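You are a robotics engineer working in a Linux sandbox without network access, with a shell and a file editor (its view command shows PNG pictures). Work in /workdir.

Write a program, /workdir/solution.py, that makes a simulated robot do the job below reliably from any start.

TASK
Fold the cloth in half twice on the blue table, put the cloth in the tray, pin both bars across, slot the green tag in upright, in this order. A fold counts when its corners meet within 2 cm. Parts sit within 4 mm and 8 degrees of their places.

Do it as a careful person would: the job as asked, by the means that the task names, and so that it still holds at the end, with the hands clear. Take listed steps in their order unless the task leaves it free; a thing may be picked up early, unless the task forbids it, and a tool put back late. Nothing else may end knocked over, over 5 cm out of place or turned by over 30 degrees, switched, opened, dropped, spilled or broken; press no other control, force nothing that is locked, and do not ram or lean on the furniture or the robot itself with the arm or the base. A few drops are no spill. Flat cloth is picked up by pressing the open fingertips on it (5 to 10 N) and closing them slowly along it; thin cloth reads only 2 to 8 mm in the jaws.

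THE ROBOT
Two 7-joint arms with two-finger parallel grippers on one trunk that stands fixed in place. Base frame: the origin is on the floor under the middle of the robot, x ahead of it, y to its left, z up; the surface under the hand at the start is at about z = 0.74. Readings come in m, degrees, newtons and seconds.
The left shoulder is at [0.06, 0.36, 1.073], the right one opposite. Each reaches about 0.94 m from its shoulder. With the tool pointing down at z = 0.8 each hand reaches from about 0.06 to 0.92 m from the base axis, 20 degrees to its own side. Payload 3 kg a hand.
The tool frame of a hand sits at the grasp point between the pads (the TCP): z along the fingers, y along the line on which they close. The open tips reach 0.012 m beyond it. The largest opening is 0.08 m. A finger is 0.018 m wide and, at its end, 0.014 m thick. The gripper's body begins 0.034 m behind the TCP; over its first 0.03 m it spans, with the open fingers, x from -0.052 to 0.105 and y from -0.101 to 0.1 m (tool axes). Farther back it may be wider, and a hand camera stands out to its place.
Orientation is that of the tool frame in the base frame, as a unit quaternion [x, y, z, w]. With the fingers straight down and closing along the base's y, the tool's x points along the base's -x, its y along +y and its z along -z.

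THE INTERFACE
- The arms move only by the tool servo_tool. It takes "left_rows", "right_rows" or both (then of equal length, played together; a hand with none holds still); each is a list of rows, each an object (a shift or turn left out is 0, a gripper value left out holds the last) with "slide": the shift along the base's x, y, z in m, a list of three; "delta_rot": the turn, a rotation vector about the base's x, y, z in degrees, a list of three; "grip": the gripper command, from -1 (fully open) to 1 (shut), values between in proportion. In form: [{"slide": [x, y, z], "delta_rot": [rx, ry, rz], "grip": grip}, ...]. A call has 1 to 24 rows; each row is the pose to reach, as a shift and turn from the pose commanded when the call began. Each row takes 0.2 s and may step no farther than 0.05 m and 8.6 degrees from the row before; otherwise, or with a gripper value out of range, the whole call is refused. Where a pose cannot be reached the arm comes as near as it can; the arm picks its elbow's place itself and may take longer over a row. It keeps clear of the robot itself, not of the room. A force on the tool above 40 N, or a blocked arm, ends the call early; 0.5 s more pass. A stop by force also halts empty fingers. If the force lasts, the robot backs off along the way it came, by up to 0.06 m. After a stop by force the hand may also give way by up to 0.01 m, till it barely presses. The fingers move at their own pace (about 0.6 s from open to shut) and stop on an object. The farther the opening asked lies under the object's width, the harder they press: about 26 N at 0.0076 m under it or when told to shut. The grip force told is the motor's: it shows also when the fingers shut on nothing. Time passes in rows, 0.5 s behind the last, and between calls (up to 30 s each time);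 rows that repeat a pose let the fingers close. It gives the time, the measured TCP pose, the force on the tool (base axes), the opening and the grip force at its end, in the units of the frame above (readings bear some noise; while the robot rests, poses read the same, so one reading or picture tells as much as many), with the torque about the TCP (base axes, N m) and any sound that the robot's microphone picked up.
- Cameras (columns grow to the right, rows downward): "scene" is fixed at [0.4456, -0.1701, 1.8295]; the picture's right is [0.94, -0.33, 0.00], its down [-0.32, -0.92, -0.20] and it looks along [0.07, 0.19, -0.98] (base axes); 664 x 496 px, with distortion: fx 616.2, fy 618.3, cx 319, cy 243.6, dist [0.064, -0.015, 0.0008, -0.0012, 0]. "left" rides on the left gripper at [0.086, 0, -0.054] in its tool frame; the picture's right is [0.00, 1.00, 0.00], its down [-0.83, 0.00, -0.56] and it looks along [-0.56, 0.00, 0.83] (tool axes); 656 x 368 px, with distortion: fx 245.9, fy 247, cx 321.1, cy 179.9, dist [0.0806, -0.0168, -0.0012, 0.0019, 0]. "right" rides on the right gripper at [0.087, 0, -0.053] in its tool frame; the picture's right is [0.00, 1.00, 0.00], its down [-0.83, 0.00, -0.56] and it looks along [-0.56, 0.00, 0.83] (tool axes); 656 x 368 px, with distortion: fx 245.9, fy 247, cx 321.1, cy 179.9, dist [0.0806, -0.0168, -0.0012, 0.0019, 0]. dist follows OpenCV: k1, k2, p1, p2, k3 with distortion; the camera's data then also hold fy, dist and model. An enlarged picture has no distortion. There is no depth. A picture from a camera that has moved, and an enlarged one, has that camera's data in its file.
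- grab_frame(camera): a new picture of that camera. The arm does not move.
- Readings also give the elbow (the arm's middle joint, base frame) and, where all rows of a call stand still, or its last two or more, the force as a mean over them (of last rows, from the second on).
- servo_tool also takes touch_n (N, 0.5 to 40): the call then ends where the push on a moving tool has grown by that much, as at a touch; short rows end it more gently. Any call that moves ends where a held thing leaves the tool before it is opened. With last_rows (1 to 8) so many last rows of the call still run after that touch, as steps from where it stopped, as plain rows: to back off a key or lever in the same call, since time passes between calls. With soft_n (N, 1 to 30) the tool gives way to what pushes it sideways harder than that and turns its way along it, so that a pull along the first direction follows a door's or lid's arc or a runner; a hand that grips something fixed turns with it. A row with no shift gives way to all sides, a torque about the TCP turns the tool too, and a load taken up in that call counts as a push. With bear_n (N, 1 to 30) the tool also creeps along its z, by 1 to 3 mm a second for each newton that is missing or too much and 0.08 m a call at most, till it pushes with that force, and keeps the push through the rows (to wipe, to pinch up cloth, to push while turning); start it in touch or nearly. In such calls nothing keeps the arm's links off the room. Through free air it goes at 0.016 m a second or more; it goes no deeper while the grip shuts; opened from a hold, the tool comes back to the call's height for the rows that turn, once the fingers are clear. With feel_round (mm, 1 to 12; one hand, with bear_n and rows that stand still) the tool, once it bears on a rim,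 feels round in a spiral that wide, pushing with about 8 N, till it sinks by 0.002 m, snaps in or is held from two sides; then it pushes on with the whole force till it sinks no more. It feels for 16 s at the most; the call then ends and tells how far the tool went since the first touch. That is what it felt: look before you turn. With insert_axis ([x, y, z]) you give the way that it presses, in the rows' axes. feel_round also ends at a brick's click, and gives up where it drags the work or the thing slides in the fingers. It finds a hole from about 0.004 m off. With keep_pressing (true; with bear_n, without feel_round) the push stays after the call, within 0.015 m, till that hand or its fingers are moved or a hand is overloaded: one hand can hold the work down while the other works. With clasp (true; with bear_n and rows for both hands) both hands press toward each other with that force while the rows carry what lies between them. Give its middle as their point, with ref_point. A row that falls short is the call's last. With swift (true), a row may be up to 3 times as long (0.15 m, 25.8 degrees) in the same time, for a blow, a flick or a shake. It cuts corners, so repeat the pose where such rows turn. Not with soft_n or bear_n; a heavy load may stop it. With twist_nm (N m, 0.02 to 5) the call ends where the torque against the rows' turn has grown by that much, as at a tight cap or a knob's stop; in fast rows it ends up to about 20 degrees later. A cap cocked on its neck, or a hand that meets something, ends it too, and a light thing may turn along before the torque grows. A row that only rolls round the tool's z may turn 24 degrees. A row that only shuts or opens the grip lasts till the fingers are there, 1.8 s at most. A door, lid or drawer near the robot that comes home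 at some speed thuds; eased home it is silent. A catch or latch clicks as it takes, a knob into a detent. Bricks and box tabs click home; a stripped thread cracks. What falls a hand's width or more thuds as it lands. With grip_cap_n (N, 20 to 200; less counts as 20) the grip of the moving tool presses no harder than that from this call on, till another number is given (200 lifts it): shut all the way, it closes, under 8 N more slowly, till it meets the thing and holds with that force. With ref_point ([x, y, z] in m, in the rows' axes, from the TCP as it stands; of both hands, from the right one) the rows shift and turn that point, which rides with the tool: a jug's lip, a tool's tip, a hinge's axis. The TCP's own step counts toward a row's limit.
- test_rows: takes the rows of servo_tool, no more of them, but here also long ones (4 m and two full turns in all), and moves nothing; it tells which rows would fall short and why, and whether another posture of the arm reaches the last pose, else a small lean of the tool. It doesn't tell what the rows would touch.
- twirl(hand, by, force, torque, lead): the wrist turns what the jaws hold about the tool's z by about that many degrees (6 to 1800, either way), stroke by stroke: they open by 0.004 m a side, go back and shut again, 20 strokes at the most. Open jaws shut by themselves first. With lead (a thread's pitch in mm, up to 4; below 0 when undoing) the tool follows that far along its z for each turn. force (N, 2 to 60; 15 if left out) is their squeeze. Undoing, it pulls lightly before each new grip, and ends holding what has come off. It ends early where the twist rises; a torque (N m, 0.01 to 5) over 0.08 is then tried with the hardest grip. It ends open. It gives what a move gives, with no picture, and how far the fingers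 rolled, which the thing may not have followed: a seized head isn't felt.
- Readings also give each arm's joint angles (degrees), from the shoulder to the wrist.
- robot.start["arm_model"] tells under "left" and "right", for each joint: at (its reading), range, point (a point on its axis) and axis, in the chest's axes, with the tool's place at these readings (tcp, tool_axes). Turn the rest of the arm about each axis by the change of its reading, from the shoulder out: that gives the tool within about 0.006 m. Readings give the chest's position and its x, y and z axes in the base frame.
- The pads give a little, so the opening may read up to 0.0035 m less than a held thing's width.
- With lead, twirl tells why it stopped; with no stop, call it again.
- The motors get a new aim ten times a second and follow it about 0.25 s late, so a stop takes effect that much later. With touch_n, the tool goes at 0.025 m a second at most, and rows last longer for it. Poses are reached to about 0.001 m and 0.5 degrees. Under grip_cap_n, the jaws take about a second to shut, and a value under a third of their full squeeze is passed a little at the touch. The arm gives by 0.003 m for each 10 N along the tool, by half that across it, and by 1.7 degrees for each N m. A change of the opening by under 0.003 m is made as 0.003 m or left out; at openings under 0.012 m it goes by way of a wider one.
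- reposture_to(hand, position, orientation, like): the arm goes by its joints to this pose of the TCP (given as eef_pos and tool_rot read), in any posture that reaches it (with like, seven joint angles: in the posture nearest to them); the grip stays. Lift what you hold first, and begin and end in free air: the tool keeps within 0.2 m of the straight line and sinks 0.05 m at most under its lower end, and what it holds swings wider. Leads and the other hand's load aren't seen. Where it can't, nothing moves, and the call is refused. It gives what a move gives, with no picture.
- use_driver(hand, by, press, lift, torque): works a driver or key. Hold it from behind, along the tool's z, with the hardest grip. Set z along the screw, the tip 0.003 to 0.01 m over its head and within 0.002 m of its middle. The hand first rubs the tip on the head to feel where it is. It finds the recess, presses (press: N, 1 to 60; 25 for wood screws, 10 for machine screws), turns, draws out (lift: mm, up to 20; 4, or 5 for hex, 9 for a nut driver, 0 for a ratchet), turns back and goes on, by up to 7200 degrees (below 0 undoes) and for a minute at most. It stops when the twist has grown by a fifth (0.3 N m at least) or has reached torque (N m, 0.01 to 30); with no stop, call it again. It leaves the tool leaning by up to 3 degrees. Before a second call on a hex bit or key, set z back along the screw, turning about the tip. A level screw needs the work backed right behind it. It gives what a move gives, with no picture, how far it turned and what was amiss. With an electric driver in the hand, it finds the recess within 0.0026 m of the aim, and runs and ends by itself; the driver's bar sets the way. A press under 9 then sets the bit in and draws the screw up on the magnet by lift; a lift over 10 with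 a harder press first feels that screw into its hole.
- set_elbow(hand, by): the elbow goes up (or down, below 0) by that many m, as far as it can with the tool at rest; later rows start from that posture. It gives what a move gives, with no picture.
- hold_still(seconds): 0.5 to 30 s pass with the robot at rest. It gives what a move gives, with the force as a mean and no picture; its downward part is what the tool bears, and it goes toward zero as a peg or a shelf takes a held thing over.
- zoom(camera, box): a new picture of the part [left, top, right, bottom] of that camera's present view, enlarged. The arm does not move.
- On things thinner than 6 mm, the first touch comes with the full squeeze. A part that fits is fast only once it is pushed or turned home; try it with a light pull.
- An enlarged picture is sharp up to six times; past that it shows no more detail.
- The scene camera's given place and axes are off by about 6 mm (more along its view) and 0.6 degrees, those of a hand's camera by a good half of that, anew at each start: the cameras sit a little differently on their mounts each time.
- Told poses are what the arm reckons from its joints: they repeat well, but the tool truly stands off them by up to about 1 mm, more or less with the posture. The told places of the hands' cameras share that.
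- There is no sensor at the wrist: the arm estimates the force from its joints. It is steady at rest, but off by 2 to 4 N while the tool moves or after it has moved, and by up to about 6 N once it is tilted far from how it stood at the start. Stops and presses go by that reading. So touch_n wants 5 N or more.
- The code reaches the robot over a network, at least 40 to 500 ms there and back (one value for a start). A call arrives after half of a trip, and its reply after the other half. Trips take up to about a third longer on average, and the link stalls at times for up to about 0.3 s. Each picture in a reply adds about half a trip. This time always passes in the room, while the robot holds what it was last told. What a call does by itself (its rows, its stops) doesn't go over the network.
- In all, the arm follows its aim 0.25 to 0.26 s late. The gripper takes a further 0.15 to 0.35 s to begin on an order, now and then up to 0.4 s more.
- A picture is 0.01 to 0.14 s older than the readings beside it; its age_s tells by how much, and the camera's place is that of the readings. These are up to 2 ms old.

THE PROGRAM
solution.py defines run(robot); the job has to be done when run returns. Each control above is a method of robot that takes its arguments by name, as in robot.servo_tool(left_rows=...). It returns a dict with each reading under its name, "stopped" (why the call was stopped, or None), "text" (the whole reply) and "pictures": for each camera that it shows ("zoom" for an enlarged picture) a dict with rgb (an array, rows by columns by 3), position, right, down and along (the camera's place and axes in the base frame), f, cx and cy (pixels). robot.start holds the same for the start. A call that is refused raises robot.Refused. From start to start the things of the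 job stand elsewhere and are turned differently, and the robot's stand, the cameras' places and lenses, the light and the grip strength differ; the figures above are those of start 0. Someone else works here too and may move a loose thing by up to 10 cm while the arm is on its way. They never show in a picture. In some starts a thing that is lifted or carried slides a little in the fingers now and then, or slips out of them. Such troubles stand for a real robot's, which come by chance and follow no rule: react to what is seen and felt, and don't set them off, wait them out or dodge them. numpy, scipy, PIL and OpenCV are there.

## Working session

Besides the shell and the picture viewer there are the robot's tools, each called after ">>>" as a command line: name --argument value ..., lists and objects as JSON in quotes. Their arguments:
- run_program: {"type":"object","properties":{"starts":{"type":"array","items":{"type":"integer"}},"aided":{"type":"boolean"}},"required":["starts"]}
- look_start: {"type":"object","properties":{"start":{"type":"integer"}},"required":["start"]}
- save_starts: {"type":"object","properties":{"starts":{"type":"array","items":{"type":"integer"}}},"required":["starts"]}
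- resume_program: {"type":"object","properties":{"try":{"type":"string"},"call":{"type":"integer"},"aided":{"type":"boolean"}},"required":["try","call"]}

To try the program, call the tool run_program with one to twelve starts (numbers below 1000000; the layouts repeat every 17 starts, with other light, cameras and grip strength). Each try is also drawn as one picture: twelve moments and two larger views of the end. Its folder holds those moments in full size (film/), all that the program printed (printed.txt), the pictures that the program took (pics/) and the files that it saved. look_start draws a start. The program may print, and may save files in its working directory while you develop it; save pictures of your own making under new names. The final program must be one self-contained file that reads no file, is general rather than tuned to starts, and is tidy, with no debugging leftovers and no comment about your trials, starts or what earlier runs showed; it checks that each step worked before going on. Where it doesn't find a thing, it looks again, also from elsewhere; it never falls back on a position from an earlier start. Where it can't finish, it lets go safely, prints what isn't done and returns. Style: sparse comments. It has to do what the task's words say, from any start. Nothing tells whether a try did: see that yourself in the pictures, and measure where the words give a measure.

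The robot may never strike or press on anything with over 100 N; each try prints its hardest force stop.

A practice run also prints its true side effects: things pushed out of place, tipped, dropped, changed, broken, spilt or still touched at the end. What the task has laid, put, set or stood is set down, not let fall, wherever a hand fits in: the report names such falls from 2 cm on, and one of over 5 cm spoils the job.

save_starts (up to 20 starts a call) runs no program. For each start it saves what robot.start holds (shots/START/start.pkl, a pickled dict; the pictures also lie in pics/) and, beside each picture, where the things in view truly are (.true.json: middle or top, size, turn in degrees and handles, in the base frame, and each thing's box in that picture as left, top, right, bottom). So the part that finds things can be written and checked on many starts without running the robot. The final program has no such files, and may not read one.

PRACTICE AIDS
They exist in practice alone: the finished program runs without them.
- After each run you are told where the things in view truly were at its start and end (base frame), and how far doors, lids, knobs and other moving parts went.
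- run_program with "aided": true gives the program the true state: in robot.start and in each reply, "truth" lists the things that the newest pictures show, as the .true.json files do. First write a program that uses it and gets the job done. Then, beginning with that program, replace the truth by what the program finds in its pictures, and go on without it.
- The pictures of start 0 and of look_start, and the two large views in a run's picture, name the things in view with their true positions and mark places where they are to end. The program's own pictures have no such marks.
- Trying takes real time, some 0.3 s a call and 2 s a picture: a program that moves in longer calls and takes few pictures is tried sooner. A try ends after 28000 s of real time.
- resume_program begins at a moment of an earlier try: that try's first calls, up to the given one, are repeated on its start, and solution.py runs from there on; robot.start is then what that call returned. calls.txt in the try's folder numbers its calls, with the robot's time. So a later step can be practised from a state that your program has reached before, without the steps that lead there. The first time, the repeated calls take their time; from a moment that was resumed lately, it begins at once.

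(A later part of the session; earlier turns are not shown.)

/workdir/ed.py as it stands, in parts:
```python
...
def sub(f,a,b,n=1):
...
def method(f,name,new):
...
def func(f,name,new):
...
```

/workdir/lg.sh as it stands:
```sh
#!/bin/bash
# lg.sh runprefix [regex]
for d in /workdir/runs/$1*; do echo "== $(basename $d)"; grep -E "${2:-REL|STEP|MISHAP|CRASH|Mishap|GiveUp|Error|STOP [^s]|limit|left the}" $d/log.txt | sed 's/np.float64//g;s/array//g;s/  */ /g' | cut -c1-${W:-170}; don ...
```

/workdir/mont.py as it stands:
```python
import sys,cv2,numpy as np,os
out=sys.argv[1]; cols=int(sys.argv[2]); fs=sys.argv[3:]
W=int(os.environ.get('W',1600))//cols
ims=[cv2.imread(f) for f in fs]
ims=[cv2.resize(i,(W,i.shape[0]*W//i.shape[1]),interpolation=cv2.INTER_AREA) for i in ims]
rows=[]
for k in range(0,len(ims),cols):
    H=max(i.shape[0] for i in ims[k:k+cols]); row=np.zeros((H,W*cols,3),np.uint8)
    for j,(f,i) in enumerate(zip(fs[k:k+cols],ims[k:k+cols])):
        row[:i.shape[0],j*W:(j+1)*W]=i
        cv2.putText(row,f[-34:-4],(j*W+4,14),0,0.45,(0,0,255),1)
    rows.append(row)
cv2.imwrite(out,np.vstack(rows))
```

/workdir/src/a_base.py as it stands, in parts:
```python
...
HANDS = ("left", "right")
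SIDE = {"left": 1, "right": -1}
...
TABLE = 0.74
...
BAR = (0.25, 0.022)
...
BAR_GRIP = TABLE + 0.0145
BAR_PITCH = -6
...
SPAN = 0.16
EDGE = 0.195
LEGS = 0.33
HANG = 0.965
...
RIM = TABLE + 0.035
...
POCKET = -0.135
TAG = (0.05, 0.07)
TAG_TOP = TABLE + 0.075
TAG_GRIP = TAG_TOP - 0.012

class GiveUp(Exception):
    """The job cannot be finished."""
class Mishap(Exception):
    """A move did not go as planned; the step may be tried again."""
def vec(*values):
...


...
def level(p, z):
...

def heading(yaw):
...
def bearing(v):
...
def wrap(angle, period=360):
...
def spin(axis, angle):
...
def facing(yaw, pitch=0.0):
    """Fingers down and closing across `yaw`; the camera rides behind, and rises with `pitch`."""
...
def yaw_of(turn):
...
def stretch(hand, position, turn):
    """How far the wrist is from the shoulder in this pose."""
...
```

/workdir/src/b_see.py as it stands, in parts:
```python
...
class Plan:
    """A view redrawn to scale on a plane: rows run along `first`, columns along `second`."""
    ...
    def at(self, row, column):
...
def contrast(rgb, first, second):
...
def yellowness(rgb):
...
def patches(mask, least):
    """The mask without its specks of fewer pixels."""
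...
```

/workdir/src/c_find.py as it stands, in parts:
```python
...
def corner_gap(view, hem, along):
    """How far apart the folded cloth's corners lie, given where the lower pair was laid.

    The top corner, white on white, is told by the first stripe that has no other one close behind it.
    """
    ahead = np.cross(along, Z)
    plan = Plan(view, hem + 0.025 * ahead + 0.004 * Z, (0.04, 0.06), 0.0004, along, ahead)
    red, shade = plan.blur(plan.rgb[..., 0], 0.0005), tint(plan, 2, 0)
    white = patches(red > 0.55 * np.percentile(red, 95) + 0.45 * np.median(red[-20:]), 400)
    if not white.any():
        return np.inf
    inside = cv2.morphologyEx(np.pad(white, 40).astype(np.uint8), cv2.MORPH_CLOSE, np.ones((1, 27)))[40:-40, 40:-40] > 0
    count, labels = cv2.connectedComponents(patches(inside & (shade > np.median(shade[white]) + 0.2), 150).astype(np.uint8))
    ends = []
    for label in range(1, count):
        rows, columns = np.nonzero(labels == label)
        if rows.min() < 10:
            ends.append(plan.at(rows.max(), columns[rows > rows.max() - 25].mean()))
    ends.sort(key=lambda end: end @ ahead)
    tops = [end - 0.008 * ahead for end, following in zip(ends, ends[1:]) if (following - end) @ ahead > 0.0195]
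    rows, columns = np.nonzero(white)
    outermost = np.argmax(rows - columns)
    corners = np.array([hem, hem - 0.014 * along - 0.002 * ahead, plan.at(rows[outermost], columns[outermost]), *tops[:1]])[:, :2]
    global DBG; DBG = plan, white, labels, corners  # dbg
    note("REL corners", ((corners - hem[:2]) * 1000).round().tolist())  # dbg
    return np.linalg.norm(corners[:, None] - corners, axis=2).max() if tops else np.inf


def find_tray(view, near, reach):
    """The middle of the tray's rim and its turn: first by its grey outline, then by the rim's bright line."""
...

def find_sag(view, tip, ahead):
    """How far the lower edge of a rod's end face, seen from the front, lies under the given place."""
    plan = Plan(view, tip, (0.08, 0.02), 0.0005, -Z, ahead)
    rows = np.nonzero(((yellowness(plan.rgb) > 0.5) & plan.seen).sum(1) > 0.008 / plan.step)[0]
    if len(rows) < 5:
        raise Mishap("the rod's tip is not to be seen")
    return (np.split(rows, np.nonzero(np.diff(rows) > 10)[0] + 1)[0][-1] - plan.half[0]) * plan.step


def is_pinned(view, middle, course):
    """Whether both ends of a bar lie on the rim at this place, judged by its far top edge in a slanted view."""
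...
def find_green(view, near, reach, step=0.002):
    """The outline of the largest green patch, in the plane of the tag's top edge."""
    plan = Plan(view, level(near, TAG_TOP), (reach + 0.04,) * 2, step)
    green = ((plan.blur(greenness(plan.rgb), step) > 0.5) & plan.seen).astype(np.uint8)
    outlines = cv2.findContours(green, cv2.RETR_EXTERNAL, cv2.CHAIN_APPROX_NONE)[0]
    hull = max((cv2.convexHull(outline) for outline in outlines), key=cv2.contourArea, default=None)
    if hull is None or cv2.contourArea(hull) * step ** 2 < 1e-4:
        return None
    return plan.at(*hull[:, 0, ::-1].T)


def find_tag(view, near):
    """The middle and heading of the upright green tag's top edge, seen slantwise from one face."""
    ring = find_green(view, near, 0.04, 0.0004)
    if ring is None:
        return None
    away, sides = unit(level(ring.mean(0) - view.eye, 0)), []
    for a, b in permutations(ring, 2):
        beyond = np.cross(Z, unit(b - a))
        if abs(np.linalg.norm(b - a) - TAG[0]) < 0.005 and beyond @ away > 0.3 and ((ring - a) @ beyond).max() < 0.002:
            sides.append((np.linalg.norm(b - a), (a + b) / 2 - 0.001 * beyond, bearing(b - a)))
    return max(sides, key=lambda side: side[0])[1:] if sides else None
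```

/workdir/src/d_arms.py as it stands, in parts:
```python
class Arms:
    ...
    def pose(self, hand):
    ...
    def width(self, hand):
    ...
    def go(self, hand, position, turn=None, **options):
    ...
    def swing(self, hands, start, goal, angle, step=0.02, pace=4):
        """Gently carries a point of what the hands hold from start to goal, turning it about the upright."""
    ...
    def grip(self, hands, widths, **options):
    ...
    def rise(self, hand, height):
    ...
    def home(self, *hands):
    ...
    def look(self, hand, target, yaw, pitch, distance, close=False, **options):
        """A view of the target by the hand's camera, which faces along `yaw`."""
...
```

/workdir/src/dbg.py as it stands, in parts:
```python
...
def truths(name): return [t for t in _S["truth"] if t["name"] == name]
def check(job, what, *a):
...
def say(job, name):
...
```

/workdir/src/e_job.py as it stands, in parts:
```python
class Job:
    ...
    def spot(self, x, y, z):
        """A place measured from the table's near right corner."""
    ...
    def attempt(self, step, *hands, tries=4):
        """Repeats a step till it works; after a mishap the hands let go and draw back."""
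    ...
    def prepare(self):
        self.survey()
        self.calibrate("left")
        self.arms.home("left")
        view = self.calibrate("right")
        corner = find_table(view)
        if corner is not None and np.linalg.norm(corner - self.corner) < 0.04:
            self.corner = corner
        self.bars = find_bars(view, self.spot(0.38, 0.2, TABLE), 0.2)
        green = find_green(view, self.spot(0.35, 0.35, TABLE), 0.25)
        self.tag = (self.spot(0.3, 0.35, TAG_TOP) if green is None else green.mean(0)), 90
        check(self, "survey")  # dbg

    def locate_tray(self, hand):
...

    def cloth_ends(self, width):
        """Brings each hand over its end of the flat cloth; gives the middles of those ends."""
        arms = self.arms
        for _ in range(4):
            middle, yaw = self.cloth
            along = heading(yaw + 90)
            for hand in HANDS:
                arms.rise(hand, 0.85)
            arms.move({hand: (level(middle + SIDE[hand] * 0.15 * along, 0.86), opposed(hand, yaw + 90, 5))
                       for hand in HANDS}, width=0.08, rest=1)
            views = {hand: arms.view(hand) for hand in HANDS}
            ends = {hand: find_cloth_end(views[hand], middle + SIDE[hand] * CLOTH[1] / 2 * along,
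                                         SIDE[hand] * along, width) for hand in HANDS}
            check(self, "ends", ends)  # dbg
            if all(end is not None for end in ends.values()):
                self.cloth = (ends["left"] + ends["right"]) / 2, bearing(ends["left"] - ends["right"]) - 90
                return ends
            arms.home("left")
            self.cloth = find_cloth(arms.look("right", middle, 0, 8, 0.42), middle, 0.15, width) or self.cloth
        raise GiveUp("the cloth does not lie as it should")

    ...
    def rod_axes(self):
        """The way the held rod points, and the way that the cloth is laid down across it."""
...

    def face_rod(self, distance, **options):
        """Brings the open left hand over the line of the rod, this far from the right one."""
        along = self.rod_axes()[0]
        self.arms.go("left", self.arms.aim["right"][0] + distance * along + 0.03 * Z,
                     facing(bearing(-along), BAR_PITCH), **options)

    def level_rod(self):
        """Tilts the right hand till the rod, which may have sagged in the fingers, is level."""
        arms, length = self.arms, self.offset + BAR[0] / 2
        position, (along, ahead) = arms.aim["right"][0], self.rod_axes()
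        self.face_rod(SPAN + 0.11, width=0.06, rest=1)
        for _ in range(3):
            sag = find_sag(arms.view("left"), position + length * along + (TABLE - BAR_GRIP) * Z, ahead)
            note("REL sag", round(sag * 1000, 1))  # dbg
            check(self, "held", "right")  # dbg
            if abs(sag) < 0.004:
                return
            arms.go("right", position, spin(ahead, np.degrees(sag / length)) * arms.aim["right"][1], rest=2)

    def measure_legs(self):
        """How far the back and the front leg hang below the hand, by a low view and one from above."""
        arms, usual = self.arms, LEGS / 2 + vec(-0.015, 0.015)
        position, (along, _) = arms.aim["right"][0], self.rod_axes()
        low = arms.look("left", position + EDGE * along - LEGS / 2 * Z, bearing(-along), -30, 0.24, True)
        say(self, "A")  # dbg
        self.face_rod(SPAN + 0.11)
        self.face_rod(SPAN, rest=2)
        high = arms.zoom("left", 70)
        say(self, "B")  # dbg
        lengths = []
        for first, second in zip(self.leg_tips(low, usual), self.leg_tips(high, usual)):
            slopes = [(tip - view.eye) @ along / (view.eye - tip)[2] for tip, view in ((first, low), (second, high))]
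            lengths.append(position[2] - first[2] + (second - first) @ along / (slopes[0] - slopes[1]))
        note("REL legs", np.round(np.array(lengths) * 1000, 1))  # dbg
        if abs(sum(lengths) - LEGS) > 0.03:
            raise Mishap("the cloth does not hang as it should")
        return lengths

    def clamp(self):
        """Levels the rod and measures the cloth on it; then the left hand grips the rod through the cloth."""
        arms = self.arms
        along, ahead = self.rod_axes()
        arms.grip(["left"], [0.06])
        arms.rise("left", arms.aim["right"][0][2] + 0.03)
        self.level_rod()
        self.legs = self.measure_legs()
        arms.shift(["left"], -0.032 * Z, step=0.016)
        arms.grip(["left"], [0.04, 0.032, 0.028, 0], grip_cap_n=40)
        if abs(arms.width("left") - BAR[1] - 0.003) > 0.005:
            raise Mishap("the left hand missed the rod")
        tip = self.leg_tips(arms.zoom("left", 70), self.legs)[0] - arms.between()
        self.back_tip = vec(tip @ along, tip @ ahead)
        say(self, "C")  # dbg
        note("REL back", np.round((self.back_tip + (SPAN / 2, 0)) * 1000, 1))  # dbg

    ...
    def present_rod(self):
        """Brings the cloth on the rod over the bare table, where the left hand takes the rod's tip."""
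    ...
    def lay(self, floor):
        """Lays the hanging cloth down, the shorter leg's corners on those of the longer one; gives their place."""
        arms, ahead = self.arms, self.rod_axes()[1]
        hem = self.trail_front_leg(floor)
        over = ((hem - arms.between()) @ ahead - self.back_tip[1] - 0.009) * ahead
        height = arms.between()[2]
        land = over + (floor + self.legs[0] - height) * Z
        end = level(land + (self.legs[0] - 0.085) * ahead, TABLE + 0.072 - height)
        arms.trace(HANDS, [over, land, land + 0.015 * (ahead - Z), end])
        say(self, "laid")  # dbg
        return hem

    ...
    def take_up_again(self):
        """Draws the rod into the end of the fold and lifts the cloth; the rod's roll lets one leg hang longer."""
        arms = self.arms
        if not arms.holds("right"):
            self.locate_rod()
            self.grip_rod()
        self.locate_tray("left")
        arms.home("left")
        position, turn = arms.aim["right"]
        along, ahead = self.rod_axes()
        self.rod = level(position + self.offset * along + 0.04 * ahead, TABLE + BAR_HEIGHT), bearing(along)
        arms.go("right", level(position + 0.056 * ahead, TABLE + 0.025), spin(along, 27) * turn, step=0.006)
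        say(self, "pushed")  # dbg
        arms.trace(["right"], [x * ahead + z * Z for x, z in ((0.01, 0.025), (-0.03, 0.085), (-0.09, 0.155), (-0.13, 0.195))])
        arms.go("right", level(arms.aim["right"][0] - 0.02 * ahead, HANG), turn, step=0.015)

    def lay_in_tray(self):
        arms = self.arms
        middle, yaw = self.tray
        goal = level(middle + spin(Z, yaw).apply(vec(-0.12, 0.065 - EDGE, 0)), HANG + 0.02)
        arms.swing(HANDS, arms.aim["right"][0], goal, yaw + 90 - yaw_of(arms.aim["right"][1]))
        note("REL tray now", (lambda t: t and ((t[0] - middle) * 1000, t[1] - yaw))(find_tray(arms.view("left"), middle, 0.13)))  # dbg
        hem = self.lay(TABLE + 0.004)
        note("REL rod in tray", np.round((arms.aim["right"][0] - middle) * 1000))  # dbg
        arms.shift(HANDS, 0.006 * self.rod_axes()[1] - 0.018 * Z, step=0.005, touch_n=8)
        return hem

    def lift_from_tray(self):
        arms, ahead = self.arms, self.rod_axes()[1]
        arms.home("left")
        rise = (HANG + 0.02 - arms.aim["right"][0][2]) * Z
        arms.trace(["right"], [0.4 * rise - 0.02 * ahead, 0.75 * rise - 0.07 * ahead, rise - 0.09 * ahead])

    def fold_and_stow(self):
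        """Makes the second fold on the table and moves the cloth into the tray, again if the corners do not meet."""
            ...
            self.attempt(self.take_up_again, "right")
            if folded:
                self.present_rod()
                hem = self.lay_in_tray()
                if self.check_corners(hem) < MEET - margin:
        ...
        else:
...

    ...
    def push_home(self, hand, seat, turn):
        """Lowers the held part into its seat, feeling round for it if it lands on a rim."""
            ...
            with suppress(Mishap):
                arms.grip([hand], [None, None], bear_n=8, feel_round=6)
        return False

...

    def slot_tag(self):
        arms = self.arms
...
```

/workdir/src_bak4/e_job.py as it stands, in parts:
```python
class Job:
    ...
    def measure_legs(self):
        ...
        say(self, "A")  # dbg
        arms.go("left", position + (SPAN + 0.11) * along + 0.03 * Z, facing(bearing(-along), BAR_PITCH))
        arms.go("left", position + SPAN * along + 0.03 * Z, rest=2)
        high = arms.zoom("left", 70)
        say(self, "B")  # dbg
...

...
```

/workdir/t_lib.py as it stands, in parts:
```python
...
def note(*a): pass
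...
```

```bash
cd /workdir; W=130 ./lg.sh 088 | grep -v "REL [AB] \|drag\|corners"
```

```text
== 088_start4
 0.0 STEP prepare call 0
 36.6 STEP fold_lengthwise call 20
 71.3 REL draped L [ 2. 9. -2.] R [-4. 8. -1.] from rod None top 0.756
 71.3 STEP hang_on_rod call 33
 112.2 REL strip miss [139.7 15.7] yaw 0.6
 137.0 REL draped L [ 3. 9. -2.] R [-3. 8. -1.] from rod [111. -18. -14.] top 0.77
 150.8 REL strip miss [ 3. -0.4] yaw 0.2
 181.0 REL turned x -33 -26 15 15 | u 198 195 188 199 | L 136 151 179 182 | GAP 66 top 0.976 p18
 186.5 REL sag -55.5
 188.3 REL sag -42.5
 190.1 REL sag -7.5
 196.2 mv l [438.8 50.6 993.6] w60.1 F[ 2 -3 1] J[ 19 -6 19 139 10 44 -59] STOP out of reach
 196.2 STOP ['left hand out of reach, approached as far as the arm can: row 3 (row 3: the arm would meet the other arm; short by 0
 196.2 MISHAP clamp out of reach
 198.5 REL sag 64.5
 200.5 REL sag 35.5
 202.2 REL sag 5.5
 208.4 MISHAP clamp the cloth is not seen hanging from the rod
 211.2 REL sag 2.0
 216.3 MISHAP clamp the cloth is not seen hanging from the rod
 219.1 REL sag 1.5
 224.3 MISHAP clamp the cloth is not seen hanging from the rod
 224.3 CRASH ^^^^^^^^^^^^^^^^^^^^^^^^^^^^^^^ | File "solution.py", line 218, in steps | note("STEP", name, "call", robot.n); step(
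== 088_start7
 0.0 STEP prepare call 0
 39.1 STEP fold_lengthwise call 21
 75.7 REL draped L [ 3. 8. -2.] R [-3. 8. -1.] from rod None top 0.757
 75.7 STEP hang_on_rod call 34
 120.7 REL strip miss [140.5 15.8] yaw 0.1
 150.7 REL draped L [ 4. 9. -2.] R [-3. 8. -1.] from rod [111. -18. -14.] top 0.77
 163.8 REL strip miss [ 3.3 -0.4] yaw 0.0
 194.4 REL turned x -26 -24 18 26 | u 197 194 184 197 | L 143 158 186 190 | GAP 70 top 0.972 p19
 199.1 REL sag 7.5
 200.9 REL sag 0.5
 206.1 REL legs [151.2 181.9]
 210.6 REL C x -28 -21 12 24 | u 206 203 191 202 | L 135 152 178 184 | GAP 72 top 0.976 p24
 210.6 REL back [203. -26.1]
 210.6 STEP fold_and_stow call 102
 218.9 REL hover x -30 -23 -10 -6 | u 207 202 187 201 | L 132 151 161 162 | GAP 41 top 0.915 p25
 218.9 REL miss 20.1 -9.4
 221.6 REL hover x -32 -24 8 15 | u 207 201 196 209 | L 134 153 163 163 | GAP 55 top 0.915 p26
 221.6 REL miss 39.3 -1.0
 225.3 REL laid x -90 -96 -93 -88 | u 208 206 196 210 | L 68 69 70 72 | GAP 15 top 0.825 p26
 233.6 REL free x -100 -107 -104 -99 | u 210 208 196 211 | L 19 20 21 23 | GAP 16 top 0.788 p27
 233.6 REL estimate 15.3
 244.3 REL pushed x -119 -125 -123 -118 | u 205 202 191 206 | L 20 21 22 24 | GAP 16 top 0.788 p28
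 252.7 REL turned x -28 -24 14 16 | u 207 198 193 202 | L 137 153 181 185 | GAP 65 top 0.972 p28
 257.6 REL sag 2.0
 263.3 REL legs [149.7 184.7]
 267.4 REL C x -26 -20 10 12 | u 205 198 196 206 | L 139 154 180 183 | GAP 58 top 0.974 p32
 267.4 REL back [202.2 -24.3]
 274.8 REL tray now (([ 0.83, -0.75, 0. ]), (0.18800993270225175))
 280.1 REL hover x -22 -16 -11 -11 | u 204 197 193 205 | L 138 153 163 165 | GAP 29 top 0.92 p34
 280.1 REL miss 15.7 -3.0
 284.2 REL laid x -82 -79 -82 -83 | u 205 203 193 205 | L 64 65 66 68 | GAP 12 top 0.822 p34
 284.2 REL rod in tray [ 3. -130. 38.]
 290.8 REL free x -88 -85 -88 -88 | u 206 203 193 205 | L 46 47 48 50 | GAP 13 top 0.804 p35
 290.8 REL estimate 29.3
 306.8 REL turned x -34 -26 12 12 | u 204 190 195 204 | L 140 155 180 185 | GAP 64 top 0.991 p35
 311.7 REL sag 4.5
 313.4 REL sag -0.5
 318.9 REL legs [143.2 179.6]
 323.7 REL C x -25 -19 10 10 | u 207 195 200 210 | L 135 150 176 179 | GAP 56 top 0.996 p40
 323.7 REL back [206.2 -24.4]
 331.0 REL hover x -32 -22 -5 -1 | u 205 195 199 212 | L 135 151 160 161 | GAP 41 top 0.913 p41
 331.0 REL miss 23.2 -1.0
 334.3 REL laid x -69 -61 -80 -77 | u 208 203 200 213 | L 68 69 69 72 | GAP 19 top 0.824 p41
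 347.2 REL free x -96 -70 -91 -88 | u 204 207 201 214 | L 21 20 21 23 | GAP 26 top 0.784 p42
 347.2 REL estimate 14.1
 359.8 REL pushed x -132 -106 -125 -123 | u 200 204 196 210 | L 22 21 22 24 | GAP 26 top 0.788 p43
 368.3 REL turned x -19 -18 14 15 | u 213 202 201 211 | L 136 148 179 182 | GAP 58 top 0.972 p43
 373.2 REL sag 0.5
 378.9 REL legs [140.9 182. ]
 383.7 REL C x -34 -25 9 13 | u 215 202 205 214 | L 134 148 178 183 | GAP 68 top 0.976 p47
 383.7 REL back [215. -34.5]
 391.0 REL tray now (([ 0.58, -0.78, 0. ]), (0.4553933539156989))
 396.2 REL hover x -14 -9 -9 -9 | u 217 204 202 214 | L 136 149 161 163 | GAP 30 top 0.918 p49
 396.2 REL miss 26.3 -6.2
 398.7 REL hover x -19 -9 3 4 | u 216 204 208 221 | L 137 150 162 164 | GAP 36 top 0.918 p50
 398.7 REL miss 38.5 -0.6
 402.2 REL laid x -84 -68 -83 -81 | u 209 209 209 221 | L 64 64 66 66 | GAP 18 top 0.823 p50
 402.2 REL rod in tray [ 16. -143. 38.]
 408.9 REL free x -91 -75 -90 -88 | u 209 209 209 221 | L 47 48 49 50 | GAP 18 top 0.804 p51
 408.9 REL estimate 33.2
 424.5 REL turned x -28 -22 9 16 | u 211 193 195 201 | L 150 165 191 200 | GAP 67 top 0.982 p51
 429.4 REL sag -46.0
 431.3 REL sag -35.5
 433.3 REL sag 17.0
 440.1 MISHAP clamp the cloth is not seen hanging from the rod
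 443.0 REL sag 23.0
 444.7 REL sag 45.0
 446.6 REL sag 10.5
 453.2 MISHAP clamp the cloth is not seen hanging from the rod
 456.1 REL sag 1.5
 461.3 MISHAP clamp the cloth is not seen hanging from the rod
 464.1 REL sag 1.5
 469.6 MISHAP clamp the cloth is not seen hanging from the rod
 469.6 CRASH ^^^^^^^^^^^^^^^^^^^^^^^^^^^^^ | File "solution.py", line 218, in steps | note("STEP", name, "call", robot.n); step() 
```

```bash
cd /workdir; W=1500 python3 mont.py view/b.png 3 runs/088_start4/019_l.png runs/088_start7/02[01]_l.png runs/088_start7/05[23]_l.png runs/088_start7/033_l.png; python3 t_gap.py 088; python3 - <<'E'
import cv2,numpy as np
a=cv2.imread('view/a.png');b=cv2.imread('view/b.png'); cv2.imwrite('view/a.png',np.vstack([b,a[:,:1500]]))
E
```

```text
088_start7/027_lz.png est 15 true 16 top err [ 1. -1.] hem err [ 8. -2.]
088_start7/035_lz.png est 29 true 13 top err [ 1. -0.] hem err [2. 1.]
088_start7/042_lz.png est 14 true 26 top err [1. 1.] hem err [ 6. -2.]
088_start7/051_lz.png est 33 true 18 top err [1. 0.] hem err [2. 1.]
```

View /workdir/view/a.png

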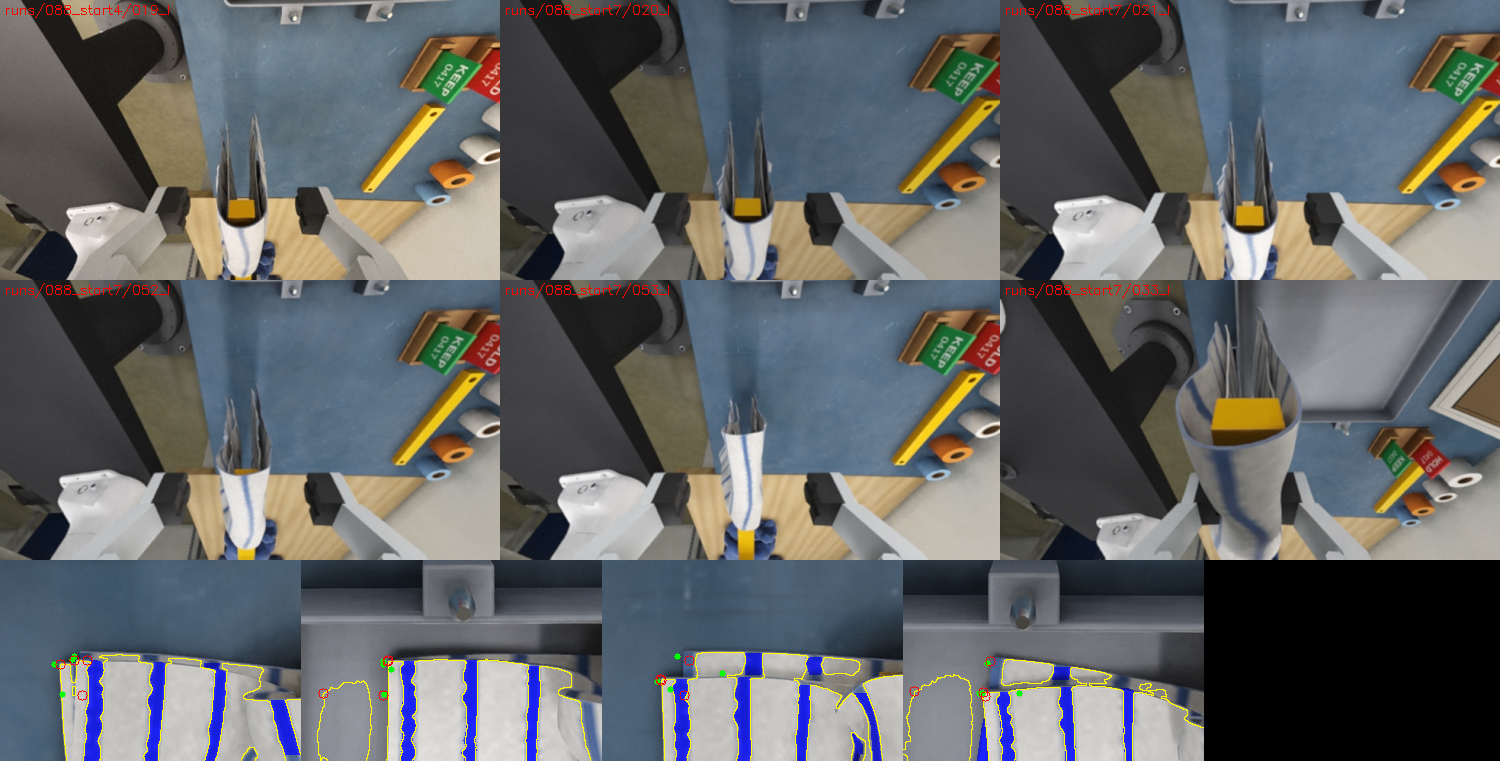

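```bash
cd /workdir; cat > p.py <<'E'
from ed import *
func(F,'find_sag','''
def find_sag(view, tip, ahead):
    """How far the lower edge of a rod's end face, seen from the front, lies under the given place."""
    plan = Plan(view, tip + 0.025 * -Z, (0.045, 0.018), 0.0005, -Z, ahead)
    paint = (contrast(plan.rgb, 1, 2) > 0.45) & (yellowness(plan.rgb) > 0.5) & plan.seen
    rows = np.nonzero(paint.sum(1) > 0.008 / plan.step)[0]
    if len(rows) < 5:
        raise Mishap("the rod's tip is not to be seen")
    return (tip - plan.at(rows.max(), 0))[2]
''')
sub(F,"tip + 0.025 * -Z","tip - 0.025 * Z")
sub(F,'''    white = patches(red > 0.55 * np.percentile(red, 95) + 0.45 * np.median(red[-20:]), 400)
''','''    bright = red > np.percentile(red, 85)
    white = patches((red > 0.8 * np.median(red[bright])) & (shade < np.median(shade[bright]) + 0.07), 400)
''')
sub(F,"np.ones((1, 27)))","np.ones((1, 31)))")
method(J,'level_rod','''
    def level_rod(self):
        """Tilts the right hand till the rod, which may have sagged in the fingers, is level."""
        arms, length = self.arms, self.offset + BAR[0] / 2
        position, (along, ahead) = arms.aim["right"][0], self.rod_axes()
        tip = position + length * along + (TABLE - BAR_GRIP) * Z
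        for _ in range(4):
            sag = find_sag(arms.look("left", tip - 0.09 * Z, bearing(-along), -30, 0.24), tip, ahead)
            note("REL sag", round(sag * 1000, 1))  # dbg
            check(self, "held", "right")  # dbg
            if abs(sag) < 0.004:
                return
            arms.go("right", position, spin(ahead, np.clip(np.degrees(sag / length), -2, 8)) * arms.aim["right"][1])
        raise Mishap("the rod does not come level")
''')
method(J,'face_rod','')
sub(J,'''        self.face_rod(SPAN + 0.11)
        self.face_rod(SPAN, rest=2)
''','''        arms.go("left", position + (SPAN + 0.11) * along + 0.03 * Z, facing(bearing(-along), BAR_PITCH))
        arms.go("left", position + SPAN * along + 0.03 * Z, rest=2)
''')
sub(J,'''            raise Mishap("the cloth does not hang as it should")
        return lengths''','''            raise Mishap("the cloth does not hang as it should")
        # The back leg's outermost corner may be that of its shorter layer.
        return max(lengths[0], LEGS - 0.002 - lengths[1]), lengths[1]''')
sub(J,'''        arms.grip(["left"], [0.06])
        arms.rise("left", arms.aim["right"][0][2] + 0.03)
''','''        arms.grip(["left"], [0.06, 0.06])
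        arms.rise("left", arms.aim["right"][0][2] + 0.03)
        arms.go("left", arms.aim["right"][0] + (SPAN + 0.17) * along + 0.03 * Z, facing(bearing(-along), BAR_PITCH))
''')
sub(J,'''        say(self, "laid")  # dbg
        return hem''','''        say(self, "laid")  # dbg
        return hem - 0.003 * ahead''')
sub(J,'''        self.locate_tray("left")
        arms.home("left")
        position, turn = arms.aim["right"]
        along, ahead''','''        arms.home("left")
        position, turn = arms.aim["right"]
        along, ahead''')
sub(J,'''            if folded:
                self.present_rod()''','''            if folded:
                self.locate_tray("left")
                self.present_rod()''')
method(J,'lay_in_tray','''
    def lay_in_tray(self):
        arms = self.arms
        for _ in range(3):
            middle, yaw = self.tray
            goal = level(middle + spin(Z, yaw).apply(vec(-0.12, 0.065 - EDGE, 0)), HANG + 0.02)
            arms.swing(HANDS, arms.aim["right"][0], goal, yaw + 90 - yaw_of(arms.aim["right"][1]))
            seen = find_tray(arms.view("left"), middle, 0.13)
            note("REL tray now", seen and (seen[0] - middle) * 1000)  # dbg
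            if not seen or np.linalg.norm(seen[0] - middle) < 0.01:
                break
            self.tray = seen
        hem = self.lay(TABLE + 0.004)
        note("REL rod in tray", np.round((arms.aim["right"][0] - middle) * 1000))  # dbg
        arms.shift(HANDS, 0.006 * self.rod_axes()[1] - 0.018 * Z, step=0.005, touch_n=8)
        return hem
''')
# tag
sub(F,'''    """The outline of the largest green patch, in the plane of the tag's top edge."""
    plan = Plan(view, level(near, TAG_TOP), (reach''','''    """The outline of the largest green patch, in the level plane through `near`."""
    plan = Plan(view, near, (reach''')
sub(F,"ring = find_green(view, near, 0.04, 0.0004)","ring = find_green(view, level(near, TAG_TOP), 0.04, 0.0004)")
open(F,'a').write('''

def find_fallen_tag(view, near):
    """The middle of the green tag if it lies flat, and the heading of its top end, where the lettering is."""
    ring = find_green(view, level(near, TABLE + TAG_THICKNESS), 0.1, 0.001)
    if ring is None:
        return None
    centre, size, turn = cv2.minAreaRect(ring[:, :2].astype(np.float32))
    note("  fallen size", np.round(np.array(size) * 1000))  # dbg
    if np.abs(np.sort(size) - TAG).max() > 0.008:
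        return None
    middle, course = level(centre, ring[0, 2]), turn + 90 * (size[1] > size[0])
    red = Plan(view, middle, (0.03, 0.02), 0.0005, heading(course)).rgb[..., 0]
    return middle, wrap(course + 180 * (red[:60].mean() > red[60:].mean()))
''')
sub(B,"TAG = (0.05, 0.07)\n","TAG = (0.05, 0.07)\nTAG_THICKNESS = 0.004\n")
sub(J,"self.spot(0.35, 0.35, TABLE), 0.25)","self.spot(0.35, 0.35, TAG_TOP), 0.25)")
sub(J,"bear_n=8, feel_round=6)","bear_n=8, feel_round=6, insert_axis=[0, 0, -1])")
sub(J,'''    def cloth_ends(self''','''    def locate_tag(self, hand, guess):
        """The green tag's place and heading, and whether it stands upright."""
        wide = [(self.spot(0.25, y, TAG_TOP), 0.4) for y in (0.3, 0.5)]
        for target, distance in [(guess, 0.2), (guess, 0.32), *wide]:
            for _ in range(3):
                view = self.arms.look(hand, level(target, TAG_TOP), 0, -5, distance, width=0.08)
                green = find_green(view, level(target, TAG_TOP), 0.25)
                if green is None:
                    break
                place = green.mean(0)
                if distance < 0.3 and np.linalg.norm((place - target)[:2]) < 0.03:
                    fallen = find_fallen_tag(view, place)
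                    found = fallen or find_tag(view, place)
                    note("REL tag", found, bool(fallen), [(t["centre"], t["yaw"], t["tilt"]) for t in truths("green tag")])  # dbg
                    if found:
                        return *found, not fallen
                target, distance = place, 0.2
        raise GiveUp("the green tag is not to be seen")

    def cloth_ends(self''')
method(J,'slot_tag','''
    def take_standing_tag(self, hand, top, course):
        """Lifts the tag by its faces; gives the hand's shift and turn over a pocket that faces the robot."""
        arms, yaw = self.arms, -90 * SIDE[hand]
        arms.go(hand, top + 0.05 * Z, facing(yaw + wrap(course - 90, 180)), width=0.03)
        arms.go(hand, level(top, TAG_GRIP), step=0.005, touch_n=8)
        arms.grip([hand], [0.012, 0])
        if not 0.001 < arms.width(hand) < 2 * TAG_THICKNESS:
            raise Mishap("the tag was missed")
        arms.shift([hand], 0.06 * Z, step=0.008)
        return np.zeros(3), facing(yaw)

    def take_fallen_tag(self, middle, course):
        """Slides the tag into the open, and there takes it by its edges with the hand leaning forward."""
        arms, clearing = self.arms, self.spot(0.15, 0.2, TABLE)
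        for _ in range(4):
            if np.linalg.norm(middle - clearing) < 0.05 and abs(course) < 30:
                break
            arms.go("right", middle + 0.1 * Z, facing(90), width=0)
            arms.go("right", middle + 0.03 * Z, step=0.02)
            arms.go("right", middle + 0.005 * Z, step=0.003, touch_n=5)
            arms.go("right", level(clearing, arms.aim["right"][0][2]), step=0.012, bear_n=6)
            arms.go("right", arms.aim["right"][0], facing(90 - np.clip(course, -90, 150)), bear_n=6)
            middle, course, _ = self.locate_tag("right", clearing)
        point = middle + 0.023 * heading(course)
        arms.go("right", point + 0.08 * Z, facing(course, 40), width=0.064)
        arms.go("right", point + 0.025 * Z, step=0.02)
        arms.go("right", point + 0.005 * Z, step=0.002, touch_n=5)
        arms.shift(["right"], 0.0015 * Z)
        arms.grip(["right"], [0.056, 0])
        if abs(arms.width("right") - TAG[0]) > 0.005:
            raise Mishap("the tag was missed")
        height = arms.pose("right")[0][2] - TABLE - TAG_THICKNESS / 2
        arms.go("right", level(point, TAG_GRIP + 0.06), step=0.01)
        return -height * X, facing(0, -50)

    def slot_tag(self):
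        arms, stand = self.arms, self.tag[0]
        pocket = self.tray[0] + POCKET * heading(self.tray[1])
        hand = min(HANDS, key=lambda h: max(stretch(h, level(p, TAG_GRIP), facing(0)) for p in (stand, pocket)))
        arms.home(*HANDS)
        self.locate_tray(hand)
        square = spin(Z, self.tray[1])
        pocket = level(self.tray[0] + square.apply(POCKET * X), TAG_GRIP - 0.001)
        place, course, upright = self.locate_tag(hand, stand)
        self.tag = place, course
        if upright:
            shift, turn = self.take_standing_tag(hand, place, course)
        else:
            arms.home(hand)
            hand = "right"
            shift, turn = self.take_fallen_tag(place, course)
        seat, turn, position = pocket + square.apply(shift), square * turn, arms.aim[hand][0]
        arms.go(hand, vec(seat[0] + 0.02, min(position[1], seat[1]), position[2]), turn, step=0.03)
        arms.go(hand, level(seat, position[2]), step=0.03)
        arms.go(hand, seat + 0.04 * Z, step=0.01, rest=2)
        check(self, "held", hand)  # dbg
        if not self.push_home(hand, seat, turn):
            arms.rise(hand, position[2])
            arms.go(hand, self.spot(0.15, 0.25, position[2]))
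            raise Mishap("the tag did not go into its pocket")
        arms.grip([hand], [arms.width(hand) + 0.018] * 2)
        place, course, upright = self.locate_tag(hand, pocket)
        self.tag = place, course
        if not upright or np.linalg.norm((place - pocket)[:2]) > 0.007:
            raise Mishap("the tag does not stand in its pocket")
''')
E
python3 p.py; python3 t_gap.py 080 083 084 086 088 | cut -c1-70; cat > dev/x2.py <<'E'


def run(robot):
    job = Job(robot); arms = job.arms
    try:
        arms.home(*HANDS); arms.view("scene")
        t = [t for t in truths("tray") if "top" in t][0]; g = truths("green tag")[0]
        job.tray = level(t["top"], RIM), 0; job.tag = level(g["centre"], TAG_TOP), 90
        job.corner = vec(*truths("blue table")[0]["top"]) - vec(0.299, 0.665, 0)
        arms.go("right", job.tag[0] + 0.1 * Z, facing(90))
        job.take_standing_tag("right", job.tag[0], 90)
        arms.go("right", job.spot(0.1, 0.4, TAG_GRIP + 0.06), facing(60))
        arms.go("right", job.spot(0.16, 0.39, TAG_GRIP + 0.01), spin(Y, 25) * facing(60))
        arms.grip(["right"], [0.03, 0.03])
        job.attempt(job.slot_tag, *HANDS)
    except Exception:
        import traceback; note("CRASH", traceback.format_exc()[-300:].replace("\n", " | "))
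E
grep -h "REL draped" runs/088*/log.txt >/dev/null; grep -h -B1 "tray now" runs/088_start7/log.txt | cut -c1-100
```

```text
080_start1/022_lz.png est 14 true 15 top err [ 0. -1.] hem err [0. 0.]
083_start3/024_lz.png est 23 true 23 top err [ 1. -2.] hem err [ 0. -0
083_start3/031_lz.png est 14 true 11 top err [0. 2.] hem err [-0.  0.]
083_start6/024_lz.png est 24 true 26 top err [ 1. -2.] hem err [-0. -0
083_start6/032_lz.png est 25 true 24 top err [-1. -3.] hem err [ 0. -0
084_start4/028_lz.png est 28 true 18 top err [0. 1.] hem err [-0.  0.]
084_start4/035_lz.png est 46 true 30 top err [-1.  1.] hem err [-0. -0
086_start3/003_lz.png est 20 true 17 top err [ 1. -1.] hem err [ 1. -4
086_start3/007_lz.png est 33 true 33 top err [0. 5.] hem err [ 2. -1.]
086_start3/011_lz.png est 23 true 24 top err [ 0. -0.] hem err [1. 1.]
088_start7/027_lz.png est 15 true 16 top err [ 1. -1.] hem err [ 8. -2
088_start7/035_lz.png est 14 true 13 top err [ 1. -0.] hem err [2. 1.]
088_start7/042_lz.png est 14 true 26 top err [1. 1.] hem err [ 6. -2.]
088_start7/051_lz.png est 16 true 18 top err [1. 0.] hem err [2. 1.]
 274.8 tray 0.2 0.34 [ 0.01  0.29 -0.21  0.79]
 274.8 REL tray now (array([ 0.83, -0.75,  0.  ]), np.float64(0.18800993270225175))
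--
 391.0 tray 0.21 0.33 [-0.31  0.26  0.06  0.74]
 391.0 REL tray now (array([ 0.58, -0.78,  0.  ]), np.float64(0.4553933539156989))
```

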